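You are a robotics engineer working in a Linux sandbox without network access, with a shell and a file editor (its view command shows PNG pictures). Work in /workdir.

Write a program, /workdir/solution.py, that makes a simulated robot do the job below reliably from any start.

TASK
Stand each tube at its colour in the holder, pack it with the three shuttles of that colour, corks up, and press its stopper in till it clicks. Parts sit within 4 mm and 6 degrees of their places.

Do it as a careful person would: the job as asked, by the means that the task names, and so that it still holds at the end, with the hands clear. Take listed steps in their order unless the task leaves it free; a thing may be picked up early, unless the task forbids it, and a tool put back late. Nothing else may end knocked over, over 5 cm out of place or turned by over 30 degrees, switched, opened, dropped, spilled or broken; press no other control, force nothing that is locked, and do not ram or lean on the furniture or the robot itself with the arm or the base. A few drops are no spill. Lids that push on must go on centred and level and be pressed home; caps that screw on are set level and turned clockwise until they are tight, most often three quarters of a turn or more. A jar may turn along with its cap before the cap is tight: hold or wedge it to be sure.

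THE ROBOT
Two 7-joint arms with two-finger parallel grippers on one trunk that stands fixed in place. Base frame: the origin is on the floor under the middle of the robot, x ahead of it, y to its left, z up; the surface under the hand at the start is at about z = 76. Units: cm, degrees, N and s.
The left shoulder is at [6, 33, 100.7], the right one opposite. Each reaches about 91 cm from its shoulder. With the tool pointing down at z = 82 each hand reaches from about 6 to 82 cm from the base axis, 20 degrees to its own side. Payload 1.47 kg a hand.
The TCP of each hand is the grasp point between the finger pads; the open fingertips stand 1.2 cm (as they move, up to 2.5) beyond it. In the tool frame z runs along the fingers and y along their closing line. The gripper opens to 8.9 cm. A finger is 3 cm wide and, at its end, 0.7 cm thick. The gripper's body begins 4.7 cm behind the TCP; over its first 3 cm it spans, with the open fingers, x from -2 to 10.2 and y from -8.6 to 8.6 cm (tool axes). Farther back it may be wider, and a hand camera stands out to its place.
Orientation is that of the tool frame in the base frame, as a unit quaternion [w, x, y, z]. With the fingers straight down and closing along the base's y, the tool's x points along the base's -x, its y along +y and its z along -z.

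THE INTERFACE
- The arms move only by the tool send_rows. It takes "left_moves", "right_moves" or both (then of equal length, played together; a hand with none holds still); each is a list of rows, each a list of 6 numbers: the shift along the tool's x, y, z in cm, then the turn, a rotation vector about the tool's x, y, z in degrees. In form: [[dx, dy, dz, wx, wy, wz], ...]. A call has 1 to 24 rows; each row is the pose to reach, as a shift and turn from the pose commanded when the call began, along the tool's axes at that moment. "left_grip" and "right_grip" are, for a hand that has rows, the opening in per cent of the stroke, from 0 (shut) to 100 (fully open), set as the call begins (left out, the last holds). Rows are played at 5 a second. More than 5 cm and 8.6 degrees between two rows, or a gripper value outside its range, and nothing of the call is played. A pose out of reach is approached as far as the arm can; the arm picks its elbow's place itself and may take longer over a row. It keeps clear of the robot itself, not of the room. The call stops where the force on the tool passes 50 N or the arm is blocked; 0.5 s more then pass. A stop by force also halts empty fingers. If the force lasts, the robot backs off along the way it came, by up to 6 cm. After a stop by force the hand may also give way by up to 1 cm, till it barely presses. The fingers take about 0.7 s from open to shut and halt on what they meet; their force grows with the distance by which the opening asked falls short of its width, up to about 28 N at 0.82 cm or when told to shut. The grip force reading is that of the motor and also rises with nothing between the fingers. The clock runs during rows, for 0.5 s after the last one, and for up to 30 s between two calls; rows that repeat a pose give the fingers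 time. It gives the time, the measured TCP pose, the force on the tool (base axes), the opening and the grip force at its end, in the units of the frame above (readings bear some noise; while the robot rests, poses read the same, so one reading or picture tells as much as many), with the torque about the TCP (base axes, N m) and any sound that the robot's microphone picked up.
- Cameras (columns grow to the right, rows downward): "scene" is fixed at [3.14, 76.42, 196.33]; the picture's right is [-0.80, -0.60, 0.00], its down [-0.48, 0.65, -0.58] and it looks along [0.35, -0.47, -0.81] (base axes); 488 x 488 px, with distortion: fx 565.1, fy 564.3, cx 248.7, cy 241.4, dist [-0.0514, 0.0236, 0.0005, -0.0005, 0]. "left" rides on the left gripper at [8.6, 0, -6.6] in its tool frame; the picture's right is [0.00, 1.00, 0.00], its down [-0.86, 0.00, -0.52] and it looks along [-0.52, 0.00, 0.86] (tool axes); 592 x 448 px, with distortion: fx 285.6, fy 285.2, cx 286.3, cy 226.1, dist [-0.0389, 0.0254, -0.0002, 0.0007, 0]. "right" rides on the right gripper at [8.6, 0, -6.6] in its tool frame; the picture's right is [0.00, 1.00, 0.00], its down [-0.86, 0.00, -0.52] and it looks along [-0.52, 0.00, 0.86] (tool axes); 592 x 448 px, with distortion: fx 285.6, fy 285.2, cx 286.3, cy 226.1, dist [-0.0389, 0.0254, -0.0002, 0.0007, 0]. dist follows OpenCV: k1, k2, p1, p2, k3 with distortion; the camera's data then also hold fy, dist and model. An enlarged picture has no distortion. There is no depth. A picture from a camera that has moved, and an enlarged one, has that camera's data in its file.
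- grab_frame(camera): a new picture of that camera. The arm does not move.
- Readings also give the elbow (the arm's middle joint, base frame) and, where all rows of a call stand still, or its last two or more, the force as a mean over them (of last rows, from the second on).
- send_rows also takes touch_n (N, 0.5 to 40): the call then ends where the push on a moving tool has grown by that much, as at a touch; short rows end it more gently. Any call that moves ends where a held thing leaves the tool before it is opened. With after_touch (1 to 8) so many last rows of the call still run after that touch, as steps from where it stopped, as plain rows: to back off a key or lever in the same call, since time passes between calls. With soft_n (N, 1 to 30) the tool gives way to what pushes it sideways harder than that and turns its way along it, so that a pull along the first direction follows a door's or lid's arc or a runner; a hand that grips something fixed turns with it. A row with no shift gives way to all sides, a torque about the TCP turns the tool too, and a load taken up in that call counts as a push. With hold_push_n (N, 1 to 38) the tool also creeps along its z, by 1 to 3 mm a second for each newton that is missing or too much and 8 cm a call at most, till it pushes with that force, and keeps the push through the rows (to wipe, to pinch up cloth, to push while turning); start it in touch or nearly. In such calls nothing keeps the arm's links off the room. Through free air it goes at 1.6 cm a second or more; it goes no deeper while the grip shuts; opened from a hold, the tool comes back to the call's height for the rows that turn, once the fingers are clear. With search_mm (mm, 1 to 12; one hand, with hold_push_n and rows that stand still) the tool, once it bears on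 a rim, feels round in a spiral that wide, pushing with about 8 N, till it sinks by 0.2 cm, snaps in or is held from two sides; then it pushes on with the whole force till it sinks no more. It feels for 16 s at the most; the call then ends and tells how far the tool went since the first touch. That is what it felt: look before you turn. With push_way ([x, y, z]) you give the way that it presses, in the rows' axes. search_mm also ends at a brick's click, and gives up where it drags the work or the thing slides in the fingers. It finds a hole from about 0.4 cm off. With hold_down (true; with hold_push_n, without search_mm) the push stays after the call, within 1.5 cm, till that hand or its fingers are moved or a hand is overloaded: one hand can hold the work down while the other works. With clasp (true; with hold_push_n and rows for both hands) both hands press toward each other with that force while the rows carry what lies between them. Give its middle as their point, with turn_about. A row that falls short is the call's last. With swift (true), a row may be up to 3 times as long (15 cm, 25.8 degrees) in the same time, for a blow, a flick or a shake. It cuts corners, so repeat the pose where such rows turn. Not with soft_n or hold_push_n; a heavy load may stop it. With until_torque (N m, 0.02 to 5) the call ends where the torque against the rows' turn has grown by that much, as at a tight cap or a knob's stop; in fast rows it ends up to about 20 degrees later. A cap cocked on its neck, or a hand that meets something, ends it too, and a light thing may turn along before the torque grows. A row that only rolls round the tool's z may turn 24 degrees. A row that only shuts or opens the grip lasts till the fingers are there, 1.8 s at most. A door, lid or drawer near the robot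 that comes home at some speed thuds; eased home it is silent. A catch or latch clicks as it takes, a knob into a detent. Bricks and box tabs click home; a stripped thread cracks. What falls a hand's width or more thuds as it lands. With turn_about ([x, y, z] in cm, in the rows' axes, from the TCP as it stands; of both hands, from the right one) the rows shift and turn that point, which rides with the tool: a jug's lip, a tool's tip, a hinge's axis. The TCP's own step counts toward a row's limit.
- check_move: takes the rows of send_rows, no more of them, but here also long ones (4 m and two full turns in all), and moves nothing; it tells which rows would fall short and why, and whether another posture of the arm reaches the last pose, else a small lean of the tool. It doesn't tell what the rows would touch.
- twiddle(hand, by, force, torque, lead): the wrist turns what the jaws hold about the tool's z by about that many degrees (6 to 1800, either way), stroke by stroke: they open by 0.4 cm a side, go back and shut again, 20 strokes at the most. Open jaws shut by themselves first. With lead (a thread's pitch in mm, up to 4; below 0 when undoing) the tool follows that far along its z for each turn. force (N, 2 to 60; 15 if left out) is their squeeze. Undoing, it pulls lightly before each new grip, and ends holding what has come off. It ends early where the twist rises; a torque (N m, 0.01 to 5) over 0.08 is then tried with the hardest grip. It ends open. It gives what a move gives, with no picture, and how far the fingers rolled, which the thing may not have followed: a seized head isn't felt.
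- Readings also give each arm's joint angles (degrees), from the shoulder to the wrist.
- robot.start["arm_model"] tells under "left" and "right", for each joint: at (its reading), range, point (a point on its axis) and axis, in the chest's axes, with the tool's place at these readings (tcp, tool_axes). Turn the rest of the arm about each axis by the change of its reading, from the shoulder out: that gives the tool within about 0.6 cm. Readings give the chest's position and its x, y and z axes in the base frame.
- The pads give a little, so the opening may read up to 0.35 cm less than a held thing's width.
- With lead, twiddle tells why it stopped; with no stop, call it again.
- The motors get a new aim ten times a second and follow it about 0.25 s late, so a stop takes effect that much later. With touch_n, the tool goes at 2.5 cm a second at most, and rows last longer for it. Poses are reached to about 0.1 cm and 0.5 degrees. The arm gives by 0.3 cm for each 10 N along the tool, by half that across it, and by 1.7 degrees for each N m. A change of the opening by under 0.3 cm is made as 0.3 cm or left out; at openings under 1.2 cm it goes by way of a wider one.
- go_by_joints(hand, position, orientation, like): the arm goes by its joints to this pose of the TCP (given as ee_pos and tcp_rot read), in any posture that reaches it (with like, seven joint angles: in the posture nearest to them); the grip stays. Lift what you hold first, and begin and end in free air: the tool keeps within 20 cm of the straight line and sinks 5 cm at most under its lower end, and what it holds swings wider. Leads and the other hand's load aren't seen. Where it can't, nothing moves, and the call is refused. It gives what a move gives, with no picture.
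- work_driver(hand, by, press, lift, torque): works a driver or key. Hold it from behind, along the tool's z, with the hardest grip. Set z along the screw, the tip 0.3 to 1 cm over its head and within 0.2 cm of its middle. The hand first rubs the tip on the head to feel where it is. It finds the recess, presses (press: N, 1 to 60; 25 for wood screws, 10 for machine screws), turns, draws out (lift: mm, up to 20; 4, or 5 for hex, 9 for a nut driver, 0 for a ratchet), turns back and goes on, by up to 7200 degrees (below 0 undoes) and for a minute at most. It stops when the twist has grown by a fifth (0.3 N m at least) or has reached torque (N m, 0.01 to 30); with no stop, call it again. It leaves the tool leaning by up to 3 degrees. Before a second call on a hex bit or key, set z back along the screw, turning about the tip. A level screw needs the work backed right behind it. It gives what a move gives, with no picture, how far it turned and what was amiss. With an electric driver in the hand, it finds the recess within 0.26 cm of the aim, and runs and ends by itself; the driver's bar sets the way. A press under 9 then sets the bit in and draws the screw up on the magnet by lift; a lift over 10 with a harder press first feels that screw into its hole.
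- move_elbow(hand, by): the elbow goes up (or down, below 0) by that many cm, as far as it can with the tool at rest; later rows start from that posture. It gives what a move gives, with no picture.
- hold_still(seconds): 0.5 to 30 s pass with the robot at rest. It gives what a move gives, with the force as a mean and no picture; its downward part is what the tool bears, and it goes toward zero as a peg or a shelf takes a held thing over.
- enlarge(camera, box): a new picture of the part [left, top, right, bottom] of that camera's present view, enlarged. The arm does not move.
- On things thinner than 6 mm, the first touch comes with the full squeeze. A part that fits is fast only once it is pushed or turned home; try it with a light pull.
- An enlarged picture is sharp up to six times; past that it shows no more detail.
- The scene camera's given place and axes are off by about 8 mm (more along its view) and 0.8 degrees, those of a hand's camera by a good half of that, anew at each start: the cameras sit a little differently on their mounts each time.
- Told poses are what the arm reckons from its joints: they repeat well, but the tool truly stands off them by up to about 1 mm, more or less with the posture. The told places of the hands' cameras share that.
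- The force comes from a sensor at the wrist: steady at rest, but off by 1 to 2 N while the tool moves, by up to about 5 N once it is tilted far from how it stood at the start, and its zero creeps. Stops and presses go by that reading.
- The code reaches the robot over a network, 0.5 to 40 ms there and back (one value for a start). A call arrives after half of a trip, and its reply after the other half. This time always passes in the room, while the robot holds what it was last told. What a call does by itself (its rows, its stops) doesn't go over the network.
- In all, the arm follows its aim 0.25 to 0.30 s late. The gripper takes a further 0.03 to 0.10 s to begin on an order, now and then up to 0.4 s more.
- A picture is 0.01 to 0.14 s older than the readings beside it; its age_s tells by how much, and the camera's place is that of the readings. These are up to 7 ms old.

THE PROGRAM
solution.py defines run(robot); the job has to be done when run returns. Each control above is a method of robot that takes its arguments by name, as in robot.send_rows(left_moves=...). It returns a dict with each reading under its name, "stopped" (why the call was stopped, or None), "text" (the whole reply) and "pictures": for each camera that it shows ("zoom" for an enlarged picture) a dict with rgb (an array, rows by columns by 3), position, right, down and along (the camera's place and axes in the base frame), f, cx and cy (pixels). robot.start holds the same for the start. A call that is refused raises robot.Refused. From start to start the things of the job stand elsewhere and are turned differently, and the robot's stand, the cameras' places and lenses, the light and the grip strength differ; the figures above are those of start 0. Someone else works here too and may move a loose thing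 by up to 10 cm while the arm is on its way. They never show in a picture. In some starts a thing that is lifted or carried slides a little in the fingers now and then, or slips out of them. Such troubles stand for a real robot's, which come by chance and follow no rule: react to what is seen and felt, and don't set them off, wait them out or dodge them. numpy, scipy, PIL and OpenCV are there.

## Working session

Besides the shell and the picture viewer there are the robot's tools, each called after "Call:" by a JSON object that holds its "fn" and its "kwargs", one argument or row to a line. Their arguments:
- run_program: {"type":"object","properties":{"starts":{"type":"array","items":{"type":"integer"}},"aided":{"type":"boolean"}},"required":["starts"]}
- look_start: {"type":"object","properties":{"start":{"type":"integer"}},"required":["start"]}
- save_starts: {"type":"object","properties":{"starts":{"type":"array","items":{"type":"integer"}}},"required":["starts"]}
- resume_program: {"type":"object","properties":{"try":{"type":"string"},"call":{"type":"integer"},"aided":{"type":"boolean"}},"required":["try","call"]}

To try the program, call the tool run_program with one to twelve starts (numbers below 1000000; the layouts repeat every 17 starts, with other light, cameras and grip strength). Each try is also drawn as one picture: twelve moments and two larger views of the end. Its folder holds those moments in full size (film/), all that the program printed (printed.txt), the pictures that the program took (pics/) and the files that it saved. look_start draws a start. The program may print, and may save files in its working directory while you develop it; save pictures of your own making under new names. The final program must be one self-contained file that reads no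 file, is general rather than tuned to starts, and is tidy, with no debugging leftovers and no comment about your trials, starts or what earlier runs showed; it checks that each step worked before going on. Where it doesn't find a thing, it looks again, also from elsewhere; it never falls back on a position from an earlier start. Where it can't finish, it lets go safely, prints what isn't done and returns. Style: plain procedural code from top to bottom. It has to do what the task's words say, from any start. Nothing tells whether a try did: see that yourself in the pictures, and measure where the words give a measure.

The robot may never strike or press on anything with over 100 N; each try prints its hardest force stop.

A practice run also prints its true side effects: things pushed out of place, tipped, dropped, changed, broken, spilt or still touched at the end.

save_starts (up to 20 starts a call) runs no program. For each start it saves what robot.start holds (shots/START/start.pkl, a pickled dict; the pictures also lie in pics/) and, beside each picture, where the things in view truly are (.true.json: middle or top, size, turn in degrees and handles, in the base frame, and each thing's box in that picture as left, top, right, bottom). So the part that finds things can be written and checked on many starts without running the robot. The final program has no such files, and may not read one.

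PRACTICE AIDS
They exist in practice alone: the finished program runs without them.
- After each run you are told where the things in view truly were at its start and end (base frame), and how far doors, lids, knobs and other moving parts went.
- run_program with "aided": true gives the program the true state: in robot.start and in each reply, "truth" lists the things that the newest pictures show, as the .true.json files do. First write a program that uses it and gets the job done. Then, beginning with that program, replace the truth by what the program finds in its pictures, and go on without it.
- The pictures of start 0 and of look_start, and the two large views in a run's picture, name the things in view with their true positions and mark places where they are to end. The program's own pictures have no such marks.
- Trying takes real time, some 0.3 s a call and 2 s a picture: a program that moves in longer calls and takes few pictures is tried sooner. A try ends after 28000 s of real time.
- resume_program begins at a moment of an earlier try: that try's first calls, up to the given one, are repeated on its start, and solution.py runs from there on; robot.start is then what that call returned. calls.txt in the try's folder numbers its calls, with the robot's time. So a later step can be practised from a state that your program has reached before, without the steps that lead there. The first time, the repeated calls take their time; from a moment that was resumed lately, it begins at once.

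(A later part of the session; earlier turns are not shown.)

```bash
cd /workdir; cat src/e_job.py
```

```text
# ---------------------------------------------------------------- the steps of the job

def survey(job):
    """Looks over the table with both hands and notes where everything is. Each later survey is made from
    other places, and takes in the table's front edge, where a fallen part may roll to."""
    views, aside = [], [(0, 0), (-4, 5), (2, -5)][job["surveys"] % 3]
    job["surveys"] += 1
    for arm in job["arms"]:
        shots = []
        for station in SURVEY + FRONT * (job["surveys"] > 1):
            glide(arm, survey_pose(arm, station, aside), grip=15)
            shots.append(take_picture(arm))
        park(arm)
        if arm["mount"] is None:
            arm["mount"] = calibrate([shot[0] for shot in shots])
        if arm["mount"] is not None:
            views += [make_view(picture, arm["mount"], *tool) for picture, *tool in shots]
    if any(arm["mount"] is None for arm in job["arms"]):
        raise Setback("a hand's camera couldn't be set against the table")

    def search(kind, height, count):
        return find_standing(kind, views, np.array([62, 5, height]), np.array([28, 64]), count)

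    for socket in search("socket", HOLDER_TOP, 5)[::-1]:
        if socket["colour"] and socket["colour"] not in job["stood"]:
            job["sockets"][socket["colour"]] = socket["place"]
    tubes = search("tube", BOARD + FOOT["tube"], 5)
    if len(tubes) < 3:
        tubes = distinct(tubes + search("tube", PERCHED[-1], 5))
    stood = list(job["stood"].values())
    tubes = stood + [tube for tube in tubes if all(np.linalg.norm(tube["place"] - one["place"]) > 5 for one in stood)]
    job["parts"] = (tubes + search("shuttle", BOARD + FOOT["shuttle"], 16)
                    + search("stopper", BOARD + FOOT["stopper"], 7))
    whole = views
    for tube in tubes:
        views = [blot_out(view, "tube", tube["place"], UP) for view in views]
    for kind, colour in product(RESTS, COLOURS):
        if short(job, kind, colour):
            job["parts"] += find_lying(kind, colour, views, np.array([54, 10]), np.array([38, 75]), 14)
    if any(short(job, "shuttle", colour) for colour in COLOURS):
        job["parts"] += search("shuttle", STACKED, 5)
    if short(job, "stopper", None):
        job["parts"] += search("upturned", BOARD + 1.4, 6)
    for colour in list(job["stood"] if short(job, "stopper", None) else job["closed"]):
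        lodged = find_standing("stopper", whole, job["stood"][colour]["place"] + 0.6 * UP, 3.2, 2)
        job["parts"] += [stopper for stopper in lodged if stopper["score"] > 0.47]
    job["parts"] = [part for forms in FORMS.values()
                    for part in distinct([part for part in job["parts"] if part["kind"] in forms])]


def doubtful(part, margin=0.04):
    return (part["score"] < SURE[part["kind"]] + margin or part["kind"] in RESTS and part["colour"] is None
            or part["kind"] == "shuttle" and 17 < lean(part["axis"]) < 45)


def loose(job, kind, colour):
    """The parts of this kind that may be of this colour and are yet to be placed."""
    done = [tube["place"] for name, tube in job["stood"].items() if kind != "stopper" or name in job["closed"]]
    return [part for part in job["parts"] if part["kind"] in FORMS[kind] and part["colour"] in (colour, None)
            and misses(job, part) < 4 and all(np.linalg.norm((part["place"] - place)[:2]) > 3 for place in done)]


def short(job, kind, colour):
    """Whether fewer parts were found for sure than are needed."""
    needed = 3 - len(job["closed"]) if kind == "stopper" else lacking(job, kind, colour)
    return sum(not doubtful(part, 0.12) for part in loose(job, kind, colour)) < needed


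def look_closely(arm, part, tcp, frame):
    """Two views of a part: from aside, and from 6 cm over this pose."""
    ahead, above = unit(frame[:, 0] * [1, 1, 0]), at_height(tcp, max(CLEAR + 3.5, tcp[2] + 7))
    ends = part["place"], part["place"] - FOOT[part["kind"]] * part["axis"] * (1 if lies(part) else 0.5)
    aside = 8 * np.cross(ahead, UP) * np.sign(tcp[1] + 10 * SIDE[arm["hand"]])
    travel(arm, above - 7 * ahead + aside, frame, grip=GRIPS[part["kind"]]["wide"])
    first = look(arm, *ends, room=6)
    move(arm, (above, frame), (tcp + 6 * UP, frame))
    return [first, look(arm, *ends[:1 + lies(part)], room=4)]


def take(job, arm, part, held, heading):
    """From above a part: brings the fingers round it, grips it and lifts it off."""
    kind, grip = part["kind"], grip_on(part["kind"], held)
    tcp, frame = hand_pose(held, part["place"], part["axis"], heading)
    move(arm, (tcp + (7 * UP if lies(part) else 4 * part["axis"]), frame))
    if move(arm, (tcp, frame), step=1, touch_n=4):
        if np.linalg.norm(arm["aim"][0] - tcp) > 0.4:
            raise Setback(f"the fingers met something beside the {kind}")
        shift(arm, 0.25 * UP)
    if not lies(part):
        view = look(arm, part["place"], part["place"] - FOOT[kind] * part["axis"], room=3.6)
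        places = part["place"] + box_points((-0.4, -0.4, 0), (0.4, 0.4, 0), 0.1)
        seen = best_fit(kind, [view], places, part["axis"], (0.2, 0.2, 0.1, 1, 1, 1))
        if agreement(kind, [view], *seen) < 0.25:
            raise Setback(f"the {kind} isn't between the fingers")
    squeeze(arm, grip["shut"])
    if abs(reading(arm, "opening") - grip["width"]) > 0.25:
        raise Setback(f"the fingers didn't close on the {kind}")
    arm["held"] = dict(part=part, pose=held, heading=heading, width=reading(arm, "opening"))
    job["parts"] = [other for other in job["parts"] if other is not part]
    shift(arm, 3 * UP, step=1.5, rest=0)


def pick_up(job, part, spot, leave_out=None):
    """Looks at a standing part closely, takes it and lifts it, to go to a spot. Gives the arm that holds
    it, or None if the part turns out to be of another colour."""
    kind = part["kind"]
    job["misses"].append(part["place"])
    arm, held, heading = plan_grip(job, part, at_height(spot, SEATED[kind]), leave_out)
    views = look_closely(arm, part, *hand_pose(held, part["place"], part["axis"], heading))
    found = distinct(find_standing(kind, views, part["place"], 1.5, 2) + [fit_standing(kind, views, part["place"])])[0]
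    if found["score"] < SURE[kind]:
        raise Setback(f"the {kind} isn't where it was")
    if found["colour"] not in (None, part["colour"]):
        part["colour"] = found["colour"]
        return None
    if part["colour"] is None and kind != "stopper":
        raise Setback(f"the {kind}'s colour doesn't show")
    part.update(place=found["place"], axis=found["axis"])
    take(job, arm, part, held, heading)
    job["misses"].pop()
    if lean(part["axis"]) < 3 and kind != "stopper" and part["place"][2] < BOARD + FOOT[kind] + 0.3:
        job["spare"].append(part["place"] - FOOT[kind] * UP)
    return arm


def lift_away(job, part, arm, held, heading, putting, put):
    """Takes a part that lies to a spare place. The hand turns on its way through a middle pose."""
    grip, (tcp, frame), between = grip_on(part["kind"], held), putting, survey_pose(arm, MIDWAY)
    start, axes = hand_pose(held, part["place"], part["axis"], heading)
    glide(arm, between, (at_height(start, CLEAR + 3.5), axes), grip=grip["snug"])
    take(job, arm, part, held, heading)
    glide(arm, (at_height(start, CLEAR + 3.5), axes), between, (at_height(tcp, CLEAR + 12), frame))
    glide(arm, (tcp + 2 * UP, frame))
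    shift(arm, -2.3 * UP, step=0.4, touch_n=2.5)
    let_go(arm, grip["wide"])
    job["parts"].append(put)
    glide(arm, (at_height(tcp, CLEAR + 8), frame), between)
    park(arm)


def push_clear(arm, tcp, frame, way):
    """Pushes a part that lies with the tips of the shut fingers. Where it rolls under them, they
    come down behind it again."""
    between = survey_pose(arm, MIDWAY)
    glide(arm, between, (at_height(tcp, CLEAR + 3.5), frame), grip=0)
    move(arm, (tcp + 7 * UP, frame))
    if move(arm, (tcp, frame), step=1, touch_n=3):
        shift(arm, 0.25 * UP)
    start = arm["aim"][0]
    for _ in range(6):
        if not move(arm, (start + 7 * way, frame), step=0.4, touch_n=3):
            break
        stall = at_height(arm["aim"][0], start[2])
        move(arm, (stall + 0.8 * way + UP, frame), (stall - way + UP, frame), (stall - way, frame), rest=2)
    glide(arm, (at_height(arm["aim"][0], CLEAR + 3.5), frame), between)
    park(arm)


def recover(job, part):
    """Looks closely at a part that lies and lifts it away. One that can't be taken, or that was missed
    just before, is pushed clear instead."""
    kind = part["kind"]
    middle = at_height(part["place"] - FOOT[kind] / 2 * part["axis"], CLEAR - 2)
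    arm = max(job["arms"], key=lambda arm: SIDE[arm["hand"]] * middle[1])
    job["misses"].append(part["place"])
    views = look_closely(arm, part, middle, hand_frame(bearing(arm, middle), 30 if middle[0] > 45 else 5))
    park(arm)
    if kind == "upturned":
        found = distinct([fit_standing(either, views, part["place"]) for either in FORMS["stopper"]])[0]
    else:
        found = fit_lying(kind, views, part["place"], part["axis"])
        found["place"][2] = max(found["place"][2], RESTS[kind][0][0])
    if found["score"] < SURE[kind]:
        raise Setback(f"the fallen {kind} isn't where it was")
    part.update(kind=found["kind"], place=found["place"], axis=found["axis"])
    job["misses"][-1] = part["place"]
    if not lies(part):
        return
    lift = plan_lift(job, part)
    push = kind in GIRTH and (not lift or misses(job, part) == 2) and plan_push(job, part)
    if push:
        job["pushes"].append((part["place"], push[-1]))
        push_clear(*push)
        raise Setback(f"the fallen {kind} had to be pushed clear")
    if not lift:
        raise Setback(f"no hand can take the fallen {kind}")
    lift_away(job, part, *lift)


def foot_error(view, held, kind, mouth):
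    """How far the mouth lies, across, from the foot of the held part."""
    foot = view["tcp"] + view["frame"] @ (held[0] - FOOT[kind] * held[1])
    return (mouth - foot) * [1, 1, 0]


def line_up(job, arm, target, mouth, leave_out):
    """Brings the held part upright over a socket's or tube's mouth, its foot 0.8 cm above it. Gives
    the mouth's place as it is seen now."""
    grasp, kind = arm["held"], arm["held"]["part"]["kind"]
    stand = FOOT[kind] * UP
    for _ in range(4):
        heading = best_heading(job, arm, kind, grasp["pose"], at_height(mouth, SEATED[kind]), UP, leave_out)[1]
        if heading is None:
            raise Setback(f"no room for the hand at the {target}")
        tcp, frame = hand_pose(grasp["pose"], at_height(mouth, CLEAR) + stand, UP, heading)
        ahead, views = unit(frame[:, 0] * [1, 1, 0]), []
        for offset in (6 * np.cross(ahead, UP) * -SIDE[arm["hand"]] - 7 * ahead, -8 * ahead):
            travel(arm, tcp + offset, frame, hang=tcp[2] - CLEAR)
            views.append(look(arm, mouth, tcp + offset + frame @ grasp["pose"][0], room=4))
        held, score = fit_held(kind, views, grasp["pose"])
        if score < 0.25:
            continue
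        swung, grasp["pose"] = lean(held[1], grasp["pose"][1]), held
        views = [blot_out(view, kind, view["tcp"] + frame @ held[0], frame @ held[1]) for view in views]
        mouth = find_mouth(target, views, mouth)
        if swung > 6:
            continue
        tcp, frame = hand_pose(held, mouth + stand + 0.8 * UP, UP, heading)
        move(arm, (at_height(tcp, arm["aim"][0][2]), frame), (tcp, frame))
        view = look(arm, mouth, mouth + stand, room=3.7)
        views.append(blot_out(view, kind, view["tcp"] + frame @ held[0], frame @ held[1]))
        mouth = find_mouth(target, views, mouth)
        error = foot_error(view, held, kind, mouth)
        if np.linalg.norm(foot_error(view, fit_held(kind, [view], held)[0], kind, mouth) - error) < 0.25:
            shift(arm, error)
            return mouth
    raise Setback(f"the {kind} couldn't be lined up with the {target}")


def lower_in(job, arm, target, mouth, leave_out, depth, enough, touch):
    """Lowers the held part into a mouth, by this depth or till it touches at least so far in. If it
    catches on the edge, it is tried a millimetre to each side."""
    for attempt in range(3):
        mouth = line_up(job, arm, target, mouth, leave_out)
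        hover, frame = arm["aim"]
        for turn in np.radians([0, 120, 240, 0]) + 0.7 * attempt:
            shift(arm, -(depth + 0.8) * UP, step=0.5, touch_n=touch)
            if hover[2] - 0.8 - arm["aim"][0][2] > enough:
                return mouth
            move(arm, (hover + [0.11 * np.cos(turn), 0.11 * np.sin(turn), 0], frame))
    raise Setback(f"the part kept catching on the {target}'s edge")


def let_go(arm, grip):
    squeeze(arm, grip)
    arm["held"] = None


def look_down(arm, place, back):
    """A view from above, with the camera so far behind a place."""
    frame = arm["aim"][1]
    spot = place - frame @ arm["lens"]["at"] - back * unit(frame[:, 0] * [1, 1, 0])
    move(arm, (at_height(arm["aim"][0], CLEAR + 4.5), frame))
    move(arm, (at_height(spot, CLEAR + 4.5), frame), grip=95, rest=2)
    return look(arm, place, room=4.2)


def count_inside(arm, mouth):
    """Looks into a tube and gives how many shuttles it holds."""
    views = [look_down(arm, mouth, 1.5), look_down(arm, mouth, -1.5)]
    return count_corks(views, find_mouth("rim", views, mouth))


def stand_tube(job, tube, colour):
    arm = pick_up(job, tube, job["sockets"][colour])
    if arm is None:
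        return
    socket = lower_in(job, arm, "socket", job["sockets"][colour], None, 3.0, 1.9, 5)
    let_go(arm, 92)
    place = find_mouth("rim", [look_down(arm, at_height(socket, RIM), 0)], at_height(socket, RIM))
    if np.linalg.norm((place - socket)[:2]) > 0.8:
        raise Setback(f"the {colour} tube doesn't stand in its socket")
    job["stood"][colour] = dict(tube, place=place, axis=UP, colour=colour)
    job["parts"].append(job["stood"][colour])
    park(arm)


def pack_shuttle(job, shuttle, colour):
    tube = job["stood"][colour]
    arm = pick_up(job, shuttle, tube["place"], tube)
    if arm is None:
        return
    tube["place"] = lower_in(job, arm, "rim", tube["place"], tube, 6.6, 3.0, 3)
    let_go(arm, 38)
    if count_inside(arm, tube["place"]) <= job["packed"][colour]:
        raise Setback(f"the shuttle doesn't show in the {colour} tube")
    job["packed"][colour] += 1
    park(arm)


def recount(job, colour):
    """With no shuttle of its colour left on the table, a tube may be full after all."""
    tube = job["stood"][colour]
    arm, held, heading = plan_grip(job, dict(tube, kind="stopper"), tube["place"], tube)
    tcp, frame = hand_pose(held, at_height(tube["place"], CLEAR + 3), UP, heading)
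    travel(arm, tcp, frame, grip=38)
    if count_inside(arm, tube["place"]) == 3:
        job["packed"][colour] = 3
    park(arm)


def close_tube(job, stopper, colour):
    tube = job["stood"][colour]
    arm = pick_up(job, stopper, tube["place"], tube)
    mouth = lower_in(job, arm, "rim", tube["place"], tube, 1.2, 0.3, 4)
    clicked = "snap" in arm["reply"]["text"]
    for _ in range(14):
        shift(arm, -0.3 * UP)
        clicked = clicked or "snap" in arm["reply"]["text"]
        if reading(arm, "contact_force")[2] > (24 if clicked else 36):
            break
    shift(arm, (measured(arm)[0][2] - arm["aim"][0][2]) * UP)
    if not clicked:
        raise Setback(f"the {colour} tube's stopper didn't click")
    let_go(arm, 48)
    job["closed"].add(colour)
    job["parts"] += find_standing("stopper", [look_down(arm, mouth, 0)], at_height(mouth, SEATED["stopper"]), 1.0, 1)
    park(arm)


def clear_hands(job):
    """Puts back what a hand still holds, opens the fingers and parks the arms, the farther one first."""
    for arm in job["arms"]:
        if arm["lens"] is None:
            unfold(arm)
    for arm in sorted(job["arms"], key=lambda arm: -np.linalg.norm(arm["aim"][0] - survey_pose(arm, SURVEY[0])[0])):
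        held = arm["held"]
        if held and abs(reading(arm, "opening") - held["width"]) < 0.15:
            part = held["part"]
            tcp, frame = hand_pose(held["pose"], part["place"], part["axis"], held["heading"])
            travel(arm, tcp + 2 * UP, frame, hang=FOOT[part["kind"]] + 2)
            shift(arm, -2.2 * UP, step=0.5, touch_n=3)
        let_go(arm, min(reading(arm, "opening") / 0.089 + 16, 100))
        park(arm)


def lacking(job, kind, colour):
    """How many parts of this kind a colour can take now."""
    if kind == "tube":
        return int(colour in job["sockets"] and colour not in job["stood"])
    if kind == "shuttle":
        return (3 - job["packed"][colour]) * (colour in job["stood"])
    return int(job["packed"][colour] == 3 and colour not in job["closed"])


def work(job):
    """Does every step that can be done with the parts that were found. Of each kind it takes the untried
    and sure ones first, standing before fallen ones, and those on top of others before the nearest."""
    def rank(choice):
        part, colour = choice
        return (misses(job, part) + 1.5 * doubtful(part), lies(part), part["place"][2] < STACKED - 1,
                job["packed"][colour], part["place"][0])

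    for kind, step in (("tube", stand_tube), ("shuttle", pack_shuttle), ("stopper", close_tube)):
        for colour in COLOURS:
            if kind == "stopper" and lacking(job, "shuttle", colour):
                recount(job, colour)
        while True:
            choices = [(part, colour) for colour in COLOURS if lacking(job, kind, colour)
                       for part in loose(job, kind, colour)]
            if not choices:
                break
            part, colour = min(choices, key=rank)
            if lies(part):
                recover(job, part)
            else:
                step(job, part, colour)


def steps_done(job):
    return len(job["stood"]) + sum(job["packed"].values()) + len(job["closed"])


def run(robot):
    arms = [dict(robot=robot, hand=hand, reply=robot.start, aim=None, lens=None, mount=None, held=None)
            for hand in SIDE]
    job = dict(arms=arms, surveys=0, sockets={}, parts=[], misses=[], pushes=[], spare=[], stood={},
               packed=dict.fromkeys(COLOURS, 0), closed=set())
    idle = 0
    while len(job["closed"]) < 3 and idle < 9:
        before = steps_done(job)
        try:
            clear_hands(job)
            survey(job)
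            work(job)
        except (Setback, robot.Refused) as setback:
            print("setback:", setback)
        idle = 0 if steps_done(job) > before else idle + 1
    try:
        clear_hands(job)
    except (Setback, robot.Refused) as setback:
        print("setback:", setback)
    for colour in COLOURS:
        if colour not in job["closed"]:
            print(f"not done: the {colour} tube", "stands" if colour in job["stood"] else "isn't",
                  f"in the holder, holds {job['packed'][colour]} of 3 shuttles and isn't closed")
```

```bash
cd /workdir; cat src/a_head.py; cat dev/t68.py; sed -n 100,150p src/c_find.py
```

```text
from itertools import product

import cv2
import numpy as np
from scipy.ndimage import maximum_filter
from scipy.optimize import least_squares
from scipy.spatial.transform import Rotation

UP = np.array([0.0, 0.0, 1.0])
TABLE, BOARD, HOLDER_TOP = 76.0, 76.8, 79.6
COLOURS = ("red", "green", "blue")

# Each part is a solid of revolution. Heights run along its axis from its origin: the middle of the
# tube's mouth, of the cork's dome, of the stopper's flange, of the socket's mouth. An outline is made
# of rings (height, radius, weight), walls (two heights and radii) and a dome (radius). A stopper that
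# lies on its knob counts as a kind of its own, "upturned".
TUBE = [(-15.2, 3.5), (0, 3.5)]
SHUTTLE = [(-7.25, 3.02), (-1.0, 1.2), (-0.95, 1.26), (0.05, 1.26), (0.5, 1.16), (0.9, 0.89), (1.27, 0)]
STOPPER = [(-0.2, 3.5), (0, 3.5), (0.01, 1.18), (1.35, 1.18)]
SHAPES = {
    "rim": dict(profile=[(0, 3.5)], rings=[(0, 3.5, 1.0), (0, 3.2, 1.0)], walls=[], dome=0),
    "barrel": dict(profile=TUBE, rings=[(-15.2, 3.5, 0.7)], walls=[(-15.0, 3.5, -0.6, 3.5)], dome=0),
    "cork": dict(profile=SHUTTLE, rings=[(0, 1.27, 0.5)], walls=[], dome=1.27),
    "skirt": dict(profile=SHUTTLE, walls=[(-6.6, 2.94, -3.0, 1.89)], dome=0,
                  rings=[(-7.25, 3.02, 1.0), (-3.03, 1.79, 0.4), (-2.65, 1.68, 0.25), (-2.05, 1.51, 0.25)]),
    "stopper": dict(profile=STOPPER, rings=[(0, 3.5, 1.0), (1.33, 1.17, 0.7), (0.02, 1.18, 0.3)],
                    walls=[(0.2, 1.18, 1.2, 1.18)], dome=0),
    "upturned": dict(profile=[(-1.7, 1.18), (-0.21, 1.18), (-0.2, 3.5), (0, 3.5), (0.01, 3.17), (0.8, 3.03)],
                     rings=[(0, 3.5, 1.0), (0.82, 3.03, 1.0)], walls=[], dome=0),
    "socket": dict(profile=[(0, 0)], rings=[(-0.1, 3.62, 1.0)], walls=[], dome=0),
}
PIECES = {"tube": ("rim", "barrel"), "shuttle": ("cork", "skirt"), "stopper": ("stopper", "stopper")}
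for whole in ("tube", "shuttle"):
    top, rest = (SHAPES[piece] for piece in PIECES[whole])
    SHAPES[whole] = dict(rest, rings=top["rings"] + rest["rings"], dome=top["dome"])
FORMS = {"tube": ("tube",), "shuttle": ("shuttle",), "stopper": ("stopper", "upturned")}
FOOT = {"tube": 15.2, "shuttle": 7.4, "stopper": 1.0, "upturned": 1.7}
MARKS = {"tube": (3.5, 3.2), "rim": (3.5, 3.2), "shuttle": (1.3,), "stopper": (3.5,), "upturned": (3.5,),
         "socket": (3.65,)}
SURE = {"tube": 0.45, "shuttle": 0.33, "stopper": 0.38, "upturned": 0.4, "socket": 0.52}
RIM = HOLDER_TOP - 2.4 + FOOT["tube"]
SEATED = {"tube": RIM, "shuttle": RIM + 0.8, "stopper": RIM + 0.2}
NESTING = 2.5
STACKED = BOARD + FOOT["shuttle"] + NESTING
LEVELS = {kind: [TABLE + foot, BOARD + foot] for kind, foot in FOOT.items()}
PERCHED = [BOARD + FOOT["tube"] + stopper for stopper in (1.0, 1.7, 2.5)]
LEVELS.update(socket=[HOLDER_TOP], tube=LEVELS["tube"] + [RIM] + PERCHED, shuttle=LEVELS["shuttle"] + [STACKED],
              stopper=LEVELS["stopper"] + [SEATED["stopper"]])
LEANS = {"tube": (6, 12, 1), "shuttle": (0, 24, 1.5), "stopper": (0, 24, 4)}
CORKS = [RIM - 14.8 + FOOT["shuttle"] + NESTING * layer for layer in range(3)]

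# A part on its side: how its head may rest (height, slope of the axis), and the pattern that it shows
# from above (along the axis, aside of it, pale or coloured, weight).
STRIPE = -10.4
WIDTH = {"tube": 3.5, "shuttle": 1.27}
RESTS = {"tube": [(TABLE + 3.5, 0), (BOARD + 3.5, 0)],
         "shuttle": [(TABLE + 1.27, -14), (BOARD + 1.27, -11), (HOLDER_TOP + 1.27, 16)]}
PATTERN = {"tube": [(along, aside, 0, 0.5) for along in (-1, -4.4, -9.3, -11.5, -13, -14.5) for aside in (-2, 0, 2)]
           + [(STRIPE, aside, 1, 1) for aside in (-1, 0, 1)],
           "shuttle": [(-0.3, -0.4, 0, 1.5), (-0.3, 0.4, 0, 1.5), (0.7, 0, 1, 1), (-1.3, 0, 1, 0.5)]
           + [(along, aside * along, 1, 0.4) for along in (-3.5, -5, -6.3) for aside in (-0.25, 0, 0.25)]}
PLAY = {"tube": (1.2, 0.8, 10, 3.3), "shuttle": (0.4, 0.4, 24, 6)}
PIVOT = {"tube": 7.6, "shuttle": 0.5}
GIRTH = {"tube": (-7.6, 3.5), "shuttle": (-6.0, 2.9)}

SHOULDER = {"left": np.array([6, 33, 100.7]), "right": np.array([6, -33, 100.7])}
SIDE = {"left": 1, "right": -1}
SURVEY = [(42, 40, 110, 0, 20), (58, 44, 110, 30, 35), (64, 26, 110, -5, 30), (60, 4, 108, -20, 40),
          (48, 14, 110, -40, 25)]
FRONT = [(38, 22, 108, -15, 0), (38, 42, 108, 10, 0)]
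MIDWAY = (48, 15, 110, 0, 20)
POSTURE = [-10, -30, 0, 135, 0, 55, 0]
CLEAR = 96.0
SWINGS = (35, -35, 60, -60, 90, -90)

# How each part is taken: the hand's usual pitch, the openings (%) round it as it stands, round it as it
# lies and in the grip, and its width. A fallen shuttle whose cork can't be reached is taken by its skirt.
GRIPS = {
    "tube": dict(pitch=20, wide=95, snug=95, shut=74, width=6.9),
    "shuttle": dict(pitch=33, wide=50, snug=40, shut=24, width=2.57),
    "skirt": dict(wide=80, snug=74, shut=48, width=4.9),
    "stopper": dict(pitch=25, wide=48, shut=0, width=2.4),
    "upturned": dict(wide=95, snug=95, shut=74, width=6.9),
}
# Grips on a part that lies: the hand's pitch if the part were upright, and its origin's x and z in the tool frame.
LIFTS = {"tube": [(65, 2.1, -0.5), (50, 1.8, -1.0), (80, 2.3, 0.1), (88, 7.0, 0.3), (110, 11.3, 4.6)],
         "shuttle": [(89, -0.2, 1.9), (104, -0.3, 2.1), (120, -0.55, 1.9), (132, -0.7, 1.9),
                     (76, 3.6, 0.05), (91, 3.6, 1.4), (104, 3.6, 2.55)],
         "upturned": [(60, -0.6, 1.1), (38, -0.4, 1.0)]}


class Setback(Exception):
    """A step didn't come out as it should."""
from rl import *
import re
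for d in sorted(glob.glob('/workdir/runs/03[3-8]_*')):
    txt=open(d+'/out.txt').read()
    R=re.findall(r"p(\d+)\] >> recover <tube (\w+) \[([^\]]*)\] lean (\S+)",txt)
    if not R: continue
    r=Run(os.path.basename(d))
    for n,c,p,ln in R[:1]:
        n=int(n); p=np.array(p.split(),float); vs=[r.view(n+1),r.view(n+2)]
        T=[t for t in r.shots[n+2]['now']['truth'] if c+' tube' in t['name']][0]; ax=unit(p-T['centre'])
        f=fit_lying('tube',vs,p,ax); pl,a=f['place'],f['axis']; out=[]
        for pose in((pl,a),(pl-15.2*a,-a)):
            out.append(np.array([shares(vs,*pose,(h-.1,3.5),(h+.1,3.5))[3] for h in STRIPE+np.linspace(-.9,.9,7)]).round(1))
        print(d[-3:],(pl-7.6*a-T['centre']).round(1),'kept' if a@ax>0 else 'FLIP',*out,flush=True)
    peaks = ring_peaks(views, spot, 2.0, MARKS[kind], 1)[0]
    fits = [fit_level(kind, views, start, 0.48) for start in (spot, *peaks)]
    mouth = max(fits, key=lambda place: evidence(kind, views, place, UP)[0])
    if agreement(kind, views, mouth, UP) < 0.3:
        raise Setback(f"the {kind} isn't where it should be")
    return at_height(mouth, spot[2])


def facing(views, spot, count=5):
    """The views that show a spot best."""
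    patch = spot + box_points((-2, -2, 0), (2, 2, 0), 2)
    worth = [in_sight(view, patch, project(view, patch)).mean() * max(unit(view["at"] - spot)[2] - 0.5, 0)
             for view in views]
    return [views[i] for i in np.argsort(worth)[::-1][:count] if worth[i] > 0.03]


def fit_standing(kind, views, spot):
    """The best pose of a part near this spot. It may stand level, or lean on a board's edge."""
    sight = np.mean([(view["at"] - spot) / (view["at"] - spot)[2] for view in views], 0)
    levels = [height - spot[2] for height in LEVELS[kind] if abs(height - spot[2]) < 2]
    fits = [(fit_level(kind, views, spot + level * sight, 0.32), UP) for level in levels]
    margins = [0] * len(fits)
    if kind in PIECES:
        (head, body), (least, widest, step) = PIECES[kind], LEANS[kind]
        axes = fan(UP, widest, step)
        axes = axes[lean(axes) >= least]
        for level in (-0.7, -0.2, 0.3):
            places = spot + level * sight + box_points((-0.3, -0.3, 0), (0.3, 0.3, 0), 0.1)
            place = best_fit(head, views, places, UP, (0.2, 0.2, 0.15, 0.1, 0.1, 1), tries=1)[0]
            pose = best_fit(body, views, place, axes, (0.1, 0.1, 0.1, step, step, 1), tries=1)
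            fits.append(refine(kind, views, *pose, (0.1, 0.1, 0.1, 1, 1, 1), 0.1))
            margins.append(2 * len(views) ** 0.5)
    if kind == "upturned":
        places = spot + box_points((-0.9, -0.9, -0.4), (0.9, 0.9, 0), 0.4)
        fits.append(best_fit(kind, views, places[:, None], fan(UP, 36, 9), (0.3, 0.3, 0.3, 5, 5, 5)))
        margins.append(2 * len(views) ** 0.5)
    best = np.argmax([evidence(kind, views, *pose)[0] - margin for pose, margin in zip(fits, margins)])
    return judge(kind, views, *fits[best])


def find_standing(kind, views, middle, half, count):
    """The standing parts of a kind in a level square, the surest first."""
    spots, scores = ring_peaks(views, middle, half, MARKS[kind], 5 * count)
    tries = [(score, spot, facing(views, spot)) for spot, score in zip(spots, scores)]
    tries.sort(key=lambda one: -one[0] * surface_of(kind, one[2], one[1], UP)[1])
    found = [fit_standing(kind, near, spot) for _, spot, near in tries[:count] if near]
    return distinct([part for part in found if part["score"] > SURE[kind]
                     and (kind != "shuttle" or part["colour"] or lean(part["axis"]) < 9)])


def fit_lying(kind, views, place, axis):
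```

```bash
cd /workdir; cat src/d_motion.py
```

```text
# ---------------------------------------------------------------- moving an arm

def hand_frame(heading, pitch):
    """The tool's axes with the fingers pitched forward from straight down and the camera ahead."""
    return Rotation.from_euler("ZY", [heading, -pitch], degrees=True).as_matrix() * [1, -1, -1]


def bearing(arm, place):
    off = place - SHOULDER[arm["hand"]]
    return np.degrees(np.arctan2(off[1], off[0]))


def turn_onto(start, goal):
    """The least turn that takes one direction to another."""
    return Rotation.from_rotvec(unit(np.cross(start, goal)) * np.radians(lean(start, goal))).as_matrix()


def reading(arm, name):
    return arm["reply"][arm["hand"] + "_" + name]


def measured(arm):
    frame = Rotation.from_quat(np.roll(reading(arm, "tcp_rot"), -1)).as_matrix()
    return np.array(reading(arm, "ee_pos"), float), frame


def wrist_of(arm, tcp, frame):
    """About where the wrist is, from the shoulder."""
    along = frame[:, 2]
    out = tcp - 24.7 * along - SHOULDER[arm["hand"]]
    return out - 7.6 * unit(out - (out @ along) * along)


def path_through(arm, poses, step, rest):
    """Poses a step apart on the straight ways through these, each of which is held for some rows."""
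    path, (at, axes) = [], arm["aim"]
    for place, frame in poses:
        twist = Rotation.from_matrix(axes.T @ frame).as_rotvec()
        count = int(np.ceil(max(np.linalg.norm(place - at) / step, np.linalg.norm(twist) / 0.14, 1)))
        for share in np.minimum(np.arange(1, count + rest + 1) / count, 1):
            path.append((at + share * (place - at), axes @ Rotation.from_rotvec(share * twist).as_matrix()))
        at, axes = place, frame
    return path


def play(arm, path, grip=None, **options):
    """Plays a path in one call. Tells whether it ended at a touch."""
    at, axes = arm["aim"]
    options[arm["hand"] + "_moves"] = [
        (axes.T @ (place - at)).tolist() + Rotation.from_matrix(axes.T @ frame).as_rotvec(degrees=True).tolist()
        for place, frame in path]
    if grip is not None:
        options[arm["hand"] + "_grip"] = grip
    arm["reply"] = arm["robot"].send_rows(**options)
    stopped, (place, frame) = arm["reply"]["stopped"], measured(arm)
    if stopped and "touch_n" in options and "row's line" in stopped:
        arm["aim"] = place, axes
        return True
    if stopped or np.linalg.norm(place - path[-1][0]) > 0.8 + 0.12 * np.linalg.norm(reading(arm, "contact_force")):
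        arm["aim"] = place, frame
        raise Setback(stopped or "the arm fell short of its aim")
    arm["aim"] = path[-1]
    return False


def move(arm, *poses, step=3.0, rest=1, **options):
    """A short move through these poses."""
    return play(arm, path_through(arm, poses, step, rest), **options)


def glide(arm, *poses, grip=None):
    """A long move through these poses, in legs. The elbow drifts sideways on the way, where it might
    meet a wall, so it is brought back up between them."""
    path = path_through(arm, poses, 4.5, 1)
    for leg in np.array_split(np.arange(len(path)), int(np.ceil(len(path) / 5))):
        play(arm, [path[i] for i in leg], grip)
        aside = unit(np.cross(UP, wrist_of(arm, *arm["aim"])))
        if abs((reading(arm, "elbow") - SHOULDER[arm["hand"]]) @ aside) > 3:
            arm["reply"] = arm["robot"].move_elbow(hand=arm["hand"], by=20)
            arm["aim"] = measured(arm)


def shift(arm, by, **options):
    return move(arm, (arm["aim"][0] + by, arm["aim"][1]), **options)


def squeeze(arm, grip):
    move(arm, arm["aim"], grip=grip, rest=3)


def travel(arm, place, frame, hang=3.5, grip=None):
    """Up, across and down to a pose, with what hangs so far under the TCP clear of the tubes. The
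    way across keeps to the near side of the table."""
    (start, axes), height = arm["aim"], CLEAR + hang
    poses = [(at_height(start, height), axes)] if start[2] < height - 1 else []
    if abs(place[1] - start[1]) > 12 and abs(place[0] - start[0]) > 4:
        near, far = sorted([start, place], key=lambda p: p[0])
        twist = Rotation.from_matrix(axes.T @ frame).as_rotvec() * (0.2 if far is start else 0.8)
        corner = np.array([near[0], far[1], max(height, (start[2] + place[2]) / 2)])
        poses.append((corner, axes @ Rotation.from_rotvec(twist).as_matrix()))
    if place[2] < height:
        poses.append((at_height(place, height), frame))
    glide(arm, *poses, (place, frame), grip=grip)


def survey_pose(arm, station, aside=(0, 0)):
    x, y, z, heading, pitch = station
    side = SIDE[arm["hand"]]
    return np.array([x + aside[0], (y + aside[1]) * side, z], float), hand_frame(heading * side, pitch)


def unwind(arm, place, frame):
    """Goes by the joints to a pose, with the elbow up and the wrist unwound."""
    turn = np.roll(Rotation.from_matrix(frame).as_quat(), 1)
    arm["reply"] = arm["robot"].go_by_joints(hand=arm["hand"], position=place.tolist(), orientation=turn.tolist(),
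                                             like=POSTURE)
    arm["aim"] = measured(arm) if arm["reply"]["stopped"] else (place, frame)
    if arm["reply"]["stopped"]:
        raise Setback(arm["reply"]["stopped"])


def park(arm):
    """Goes to the arm's parking place. There it unwinds the joints if straight moves have wound them up."""
    place, frame = survey_pose(arm, SURVEY[0])
    travel(arm, place, frame)
    if max(abs(angle) for angle in reading(arm, "joint angles")[2::2]) > 25 or reading(arm, "joint angles")[5] < 0:
        unwind(arm, place, frame)


def unfold(arm):
    """Brings an arm from its start to its parking place, with the camera ahead of the fingers, and
    notes how the camera sits on the hand."""
    hand, (tcp, frame), (place, turned) = arm["hand"], measured(arm), survey_pose(arm, SURVEY[0])
    arm["aim"] = tcp, frame
    move(arm, (at_height(tcp, place[2]), frame), (place, frame), step=4.5, grip=100)
    unwind(arm, place, turned)
    squeeze(arm, 15)
    tcp, frame = measured(arm)
    lens = camera(arm["robot"].grab_frame(camera=hand)["pictures"][hand], np.zeros(6))
    arm["lens"] = dict(lens, at=frame.T @ (lens["at"] - tcp), axes=frame.T @ lens["axes"])


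def take_picture(arm, spots=None, room=0.0):
    """A picture with the tool's pose and opening; enlarged round these spots if there are any."""
    if spots is None:
        picture = arm["robot"].grab_frame(camera=arm["hand"])["pictures"][arm["hand"]]
    else:
        tcp, frame = arm["aim"]
        points = np.concatenate([spot + box_points((-room, -room, 0), (room, room, 0), room) for spot in spots])
        pixels = project(arm["lens"], (points - tcp) @ frame)
        size = np.array(arm["lens"]["rgb"].shape[1::-1])
        half = np.minimum(max(np.ptp(pixels, axis=0).max() / 2 + 10, 80), size / 2).astype(int)
        middle = np.clip((pixels.min(0) + pixels.max(0)) / 2, half, size - half).astype(int)
        box = np.r_[middle - half, middle + half].tolist()
        picture = arm["robot"].enlarge(camera=arm["hand"], box=box)["pictures"]["zoom"]
    frame = camera(picture, np.zeros(6))["axes"] @ arm["lens"]["axes"].T
    return picture, picture["position"] - frame @ arm["lens"]["at"], frame, reading(arm, "opening")


def look(arm, *spots, room=4.5):
    picture, *tool = take_picture(arm, spots, room)
    return make_view(picture, arm["mount"], *tool)


# ---------------------------------------------------------------- choosing the hand's pose

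def strain(arm, tcp, frame):
    """The cost of a pose: none well inside the arm's range, with the wrist bent and not rolled far;
    endless out of reach and by the other hand's parking place."""
    along, out = frame[:, 2], wrist_of(arm, tcp, frame)
    far = np.linalg.norm(out)
    if not 22 < far < 63.3 or np.hypot(tcp[0] - SURVEY[0][0], tcp[1] * SIDE[arm["hand"]] + SURVEY[0][1]) < 20:
        return np.inf
    slope = np.arcsin(out[2] / far) - np.arccos((346 + far ** 2) / (70.2 * far)) - 0.22
    ahead = unit(out * [1, 1, 0])
    forearm = np.cos(slope) * ahead + np.sin(slope) * UP
    down, aside = along @ (np.sin(slope) * ahead - np.cos(slope) * UP), along @ np.cross(UP, ahead)
    roll = np.degrees(abs(np.arctan2([aside, forearm @ frame[:, 1]], [down, forearm @ frame[:, 0]]))).max()
    return (0.7 * max(far - 59, 0) + 8 * max(0.3 - np.hypot(max(down, 0), aside), 0) + (max(roll - 100, 0) / 18) ** 2
            + 0.1 * max(out[1] * SIDE[arm["hand"]], 0))


def hand_points(opening):
    boxes = finger_boxes(opening)
    boxes += [((-2, -5, -14), (3, 5, -4.5)), ((-5.3, -1.8, -11.7), (-2, 1.8, -8.2)),
              ((3, -2.5, -9.7), (10.8, 2.5, -6.5)), ((-4.5, -4.5, -30), (4.5, 4.5, -14))]
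    return np.concatenate([box_points(low, high, 1.6) for low, high in boxes])


def misses(job, part):
    """How often the part at this place was tried."""
    return sum(np.linalg.norm(part["place"] - place) < 1 for place in job["misses"])


def obstacles(job, leave_out=None):
    """What stands on the table, as upright cylinders: x, y, radius, top. What is left out takes with it
    what it stands on."""
    sockets, found = list(job["sockets"].values()), [(0, 0, 0, 0)]
    for socket, along, aside in product(sockets, *[np.linspace(-3.6, 3.6, 4)] * 2):
        row = unit(sockets[-1] - sockets[0])
        found.append((*(socket + along * row + aside * np.cross(UP, row))[:2], 1.7, HOLDER_TOP))
    for part in job["parts"]:
        if leave_out is None or np.linalg.norm((part["place"] - leave_out["place"])[:2]) > 2:
            profile = np.array(SHAPES[part["kind"]]["profile"])
            for height in np.linspace(profile[0, 0], profile[-1, 0], 8):
                middle, radius = part["place"] + height * part["axis"], np.interp(height, *profile.T)
                found.append((*middle[:2], radius, middle[2] + radius * np.hypot(*part["axis"][:2])))
    return np.array(found)


def clearance(points, cylinders):
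    aside = np.hypot(points[:, :1] - cylinders[:, 0], points[:, 1:2] - cylinders[:, 1]) - cylinders[:, 2]
    return np.maximum(aside, points[:, 2:] - cylinders[:, 3]).min()


def grip_offset(kind, pitch):
    """Where the part's origin and axis lie in the tool frame when it is taken at this pitch."""
    frame = hand_frame(0, pitch)
    if kind == "tube":
        return frame.T @ [0, 0, 0.8], frame.T @ UP
    corner = np.array([-1.5 * np.sign(pitch), 0, 2.5])
    return corner + frame.T @ [0.3 * np.sign(pitch), 0, 0.95 if kind == "shuttle" else -0.25], frame.T @ UP


def hand_pose(held, place, axis, heading):
    """The tool's pose that has a held part at this place, with the fingers along this heading."""
    pitch = np.degrees(np.arctan2(held[1][0], -held[1][2]))
    frame = hand_frame(heading, pitch)
    frame = turn_onto(UP, axis) @ turn_onto(frame @ held[1], UP) @ frame
    return place - frame @ held[0], frame


def best_heading(job, arm, kind, held, place, axis, leave_out):
    """The heading at which the hand reaches a place with most room round it, and what it costs."""
    hand = hand_points(GRIPS[kind]["wide"] * 0.089)
    cylinders = obstacles(job, leave_out)
    cylinders = cylinders[np.linalg.norm(cylinders[:, :2] - place[:2], axis=1) < 32]
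    best = np.inf, None
    for swing in (0, 12, -12, 24, -24, 36, -36, 50, -50, 65, -65):
        heading, cost = bearing(arm, place) + swing, abs(swing) / 30
        tcp, frame = hand_pose(held, place, axis, heading)
        high = np.array([tcp[0], tcp[1], max(CLEAR + FOOT[kind] + 1, tcp[2] + 9)])
        cost += max(strain(arm, spot, frame) for spot in (tcp, high, high - 8 * unit(frame[:, 0] * [1, 1, 0])))
        if cost < best[0]:
            room = clearance(tcp + hand @ frame.T, cylinders) if len(cylinders) else np.inf
            if room > 0.1:
                best = min(best, (cost + 3 * max(1.2 - room, 0) ** 2, heading))
    return best


def plan_grip(job, part, goal, leave_out):
    """The arm, the part's pose in its hand and the headings for taking it and for putting it at the goal."""
    kind, plans = part["kind"], []
    for arm in job["arms"]:
        for change in (0, 5, -5, 10, -10, 15, 20, -15):
            held = grip_offset(kind, GRIPS[kind]["pitch"] + change)
            cost = abs(change) / 8 + max(-SIDE[arm["hand"]] * part["place"][1], 0) / 3
            if all(cost < plan[0] for plan in plans):
                taking = best_heading(job, arm, kind, held, part["place"], part["axis"], part)
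                putting = best_heading(job, arm, kind, held, goal, UP, leave_out)
                plans.append((cost + taking[0] + putting[0], arm, held, taking[1]))
    cost, *plan = min(plans, key=lambda plan: plan[0])
    if np.isinf(cost):
        raise Setback(f"no hand can take the {kind} to its place")
    return plan


def lift_offset(pitch, x, z):
    return np.array([x, 0, z]), hand_frame(0, pitch).T @ UP


def grip_on(kind, held):
    return GRIPS["skirt" if kind == "shuttle" and held[0] @ held[1] > 2 else kind]


def cramp(job, points, cylinders, edge):
    """The cost of too little room round these points. The instruction card leans back behind the holder,
    no nearer than this edge."""
    room = clearance(points, cylinders)
    card = max(np.mean([place[0] for place in job["sockets"].values()]) + 17, edge[0])
    beyond = (points[:, 0] - card - 0.58 * (points[:, 2] - TABLE)).max()
    return 3 * max(1.2 - room, 0) ** 2 + 3 * max(beyond, 0) if room > 0.1 else np.inf


def plan_put(job, arm, part, held):
    """The cost of putting down a part that was taken lying, the hand's pose for it, and the part then.
    It is stood up if the grip allows, else laid so that the usual grip will."""
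    kind, cylinders, best = part["kind"], obstacles(job, part), (np.inf, None, None)
    hand, usual = hand_points(grip_on(kind, held)["wide"] * 0.089), lift_offset(*LIFTS[kind][0])
    tilts = (0, 16) if lean(held[1], usual[1]) < 1 else (0, 16, 90 - RESTS[kind][0][1])
    for spot, tilt, swing in product(job["spare"], tilts, SWINGS):
        laid, azimuth = tilt > 45, bearing(arm, spot) + swing
        heading = azimuth - 180 * np.sign(swing) * (laid and held[1][0] < 0)
        axis = -hand_frame(azimuth, -tilt)[:, 2]
        sinks = min(height * axis[2] - radius * np.hypot(*axis[:2]) for height, radius in SHAPES[kind]["profile"])
        place = at_height(spot + FOOT[kind] / (1 + laid) * axis, spot[2] - sinks)
        poses = [hand_pose(held, place, axis, heading)] + ([hand_pose(usual, place, axis, azimuth)] if laid else [])
        cost = tilt / 11 + (max(lean(poses[0][1][:, 2], -UP) - 70, 0) / 7) ** 2
        cost += sum(strain(arm, tcp, frame) + strain(arm, at_height(tcp, CLEAR + 12), frame) for tcp, frame in poses)
        if cost < best[0] and abs(heading) < 165 and clearance(spot[None], cylinders) > (FOOT[kind] if laid else 5):
            points = np.concatenate([tcp + hand @ frame.T for tcp, frame in poses])
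            cost += cramp(job, points, cylinders, spot) + 2 * max(BOARD + 3 - points[:, 2].min(), 0) ** 2 * (not laid)
            if not laid:
                place, axis = place + FOOT[kind] * (UP - axis) * [1, 1, 0], UP
            if cost < best[0]:
                best = cost, poses[0], dict(part, place=place, axis=axis)
    return best


def plan_tip(job, arm, part, held):
    """The same for an upturned stopper: it is let go just over the board, turned so far that it tips over."""
    hand, cylinders, plans = hand_points(GRIPS["upturned"]["wide"] * 0.089), obstacles(job, part), [(np.inf,) * 3]
    for spot, swing in product(job["spare"], SWINGS):
        frame = hand_frame(bearing(arm, spot) + swing, (lean(-held[1]) - 115) * np.sign(held[1][0]))
        tcp = spot + (0.8 - (hand @ frame.T)[:, 2].min()) * UP
        cost = strain(arm, tcp, frame) + strain(arm, at_height(tcp, CLEAR + 12), frame)
        if clearance(spot[None], cylinders) > 7:
            plans.append((cost + cramp(job, tcp + hand @ frame.T, cylinders, spot), (tcp, frame),
                          dict(part, kind="stopper", place=spot + FOOT["stopper"] * UP, axis=UP)))
    return min(plans, key=lambda plan: plan[0])


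def far_edge(part):
    """The point of a lying part that a card leaning back would meet first."""
    return max((part["place"] + height * part["axis"] + [0.58 * radius, 0, 0]
                for height, radius in SHAPES[part["kind"]]["profile"]), key=lambda point: point[0])


def plan_lift(job, part):
    """For a part that lies: the arm, the part's pose in its hand, the heading for taking it, the hand's
    pose for putting it down and the part then. Empty if there is no way."""
    kind, place, axis, plans = part["kind"], part["place"], part["axis"], [(np.inf,)]
    cylinders = obstacles(job, part)
    for arm, (pitch, x, z), flip in product(job["arms"], LIFTS[kind], (1, -1)):
        held, takings = lift_offset(flip * pitch, flip * x, z), [(np.inf, None)]
        grip, ahead = grip_on(kind, held), np.degrees(np.arctan2(flip * axis[1], flip * axis[0]))
        hand = hand_points(grip["snug"] * 0.089)
        for roll in range(-168, 181, 12) if kind == "upturned" else range(-36, 37, 12):
            tcp, frame = hand_pose(held, place, axis, ahead + roll)
            points = tcp + hand @ frame.T
            if frame[1, 1] < 0.96 and points[:, 2].min() > TABLE + 0.1:
                cost = max(strain(arm, spot, frame) for spot in (tcp, at_height(tcp, CLEAR + 3.5)))
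                cost += 3 * abs(frame[2, 1]) + max(-SIDE[arm["hand"]] * place[1], 0) / 6 + 8 * (grip != GRIPS[kind])
                takings.append((cost + cramp(job, points, cylinders, far_edge(part)), ahead + roll))
        cost, heading = min(takings, key=lambda taking: taking[0])
        if cost < min(plan[0] for plan in plans):
            more, putting, put = (plan_tip if kind == "upturned" else plan_put)(job, arm, part, held)
            plans.append((cost + more, arm, held, heading, putting, put))
    return min(plans, key=lambda plan: plan[0])[1:]


def plan_push(job, part):
    """For a part that lies awkwardly: the arm, the pose of its shut fingers just behind the part's top,
    and the way that leads to where it is easier to take. A shuttle rolls in an arc, with its cork on
    the inside; with its cork low it can also be dragged lengthwise."""
    (height, radius), hand, cylinders = GIRTH[part["kind"]], hand_points(0), obstacles(job, part)
    middle, ahead, plans = part["place"] + height * part["axis"], unit(part["axis"] * [1, 1, 0]), [(np.inf,)]
    aside, azimuth = np.cross(UP, ahead), np.degrees(np.arctan2(ahead[1], ahead[0]))
    ways = [(side * aside, 1 if part["kind"] == "tube" else 0.45) for side in (1, -1)]
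    ways += [(-ahead, 1)] * int(part["kind"] == "shuttle" and part["axis"][2] < 0.1)
    for way, share in ways:
        place = part["place"] + 6 * share * way
        moved = dict(part, place=place, axis=unit(place - middle - 6 * way))
        rest = dict(job, parts=[other for other in job["parts"] if other is not part])
        tried = sum(np.linalg.norm(part["place"] - spot) < 1 and way @ went > 0.9 for spot, went in job["pushes"])
        worth = 3 * way[0] + 10 * (not plan_lift(rest, moved)) + 20 * tried
        worth += 5 * max(radius - clearance(at_height(middle + 5 * way, TABLE)[None], cylinders), 0)
        for arm, swing, pitch, tilt in product(job["arms"], range(0, 360, 45), (0, 20, 40), (0, 0.25, 0.5, 0.9)):
            frame = turn_onto(UP, unit(UP + tilt * way)) @ hand_frame(azimuth + swing, pitch)
            points, sideways = hand @ frame.T, np.cross(UP, way)
            tips = points[points[:, 2] < points[:, 2].min() + 0.1].mean(0)
            tcp = middle + (0.45 * radius - tips[2]) * UP - (tips @ sideways) * sideways
            low = (tcp + points - middle)[tcp[2] + points[:, 2] < middle[2] + radius]
            tcp -= (low @ way + np.sqrt((radius + 0.3) ** 2 - low[:, 2] ** 2)).max() * way
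            cost = worth + max(strain(arm, spot, frame) for spot in (tcp, tcp + 7 * way, at_height(tcp, CLEAR + 3.5)))
            cost += 4 * abs(frame[:, 2] @ sideways) + swing % 90 / 45
            if cost < min(plan[0] for plan in plans):
                cost += cramp(job, np.r_[tcp + points, tcp + 7 * way + points], cylinders, far_edge(part))
                plans.append((cost, arm, tcp, frame, way))
    return min(plans, key=lambda plan: plan[0])[1:]
```

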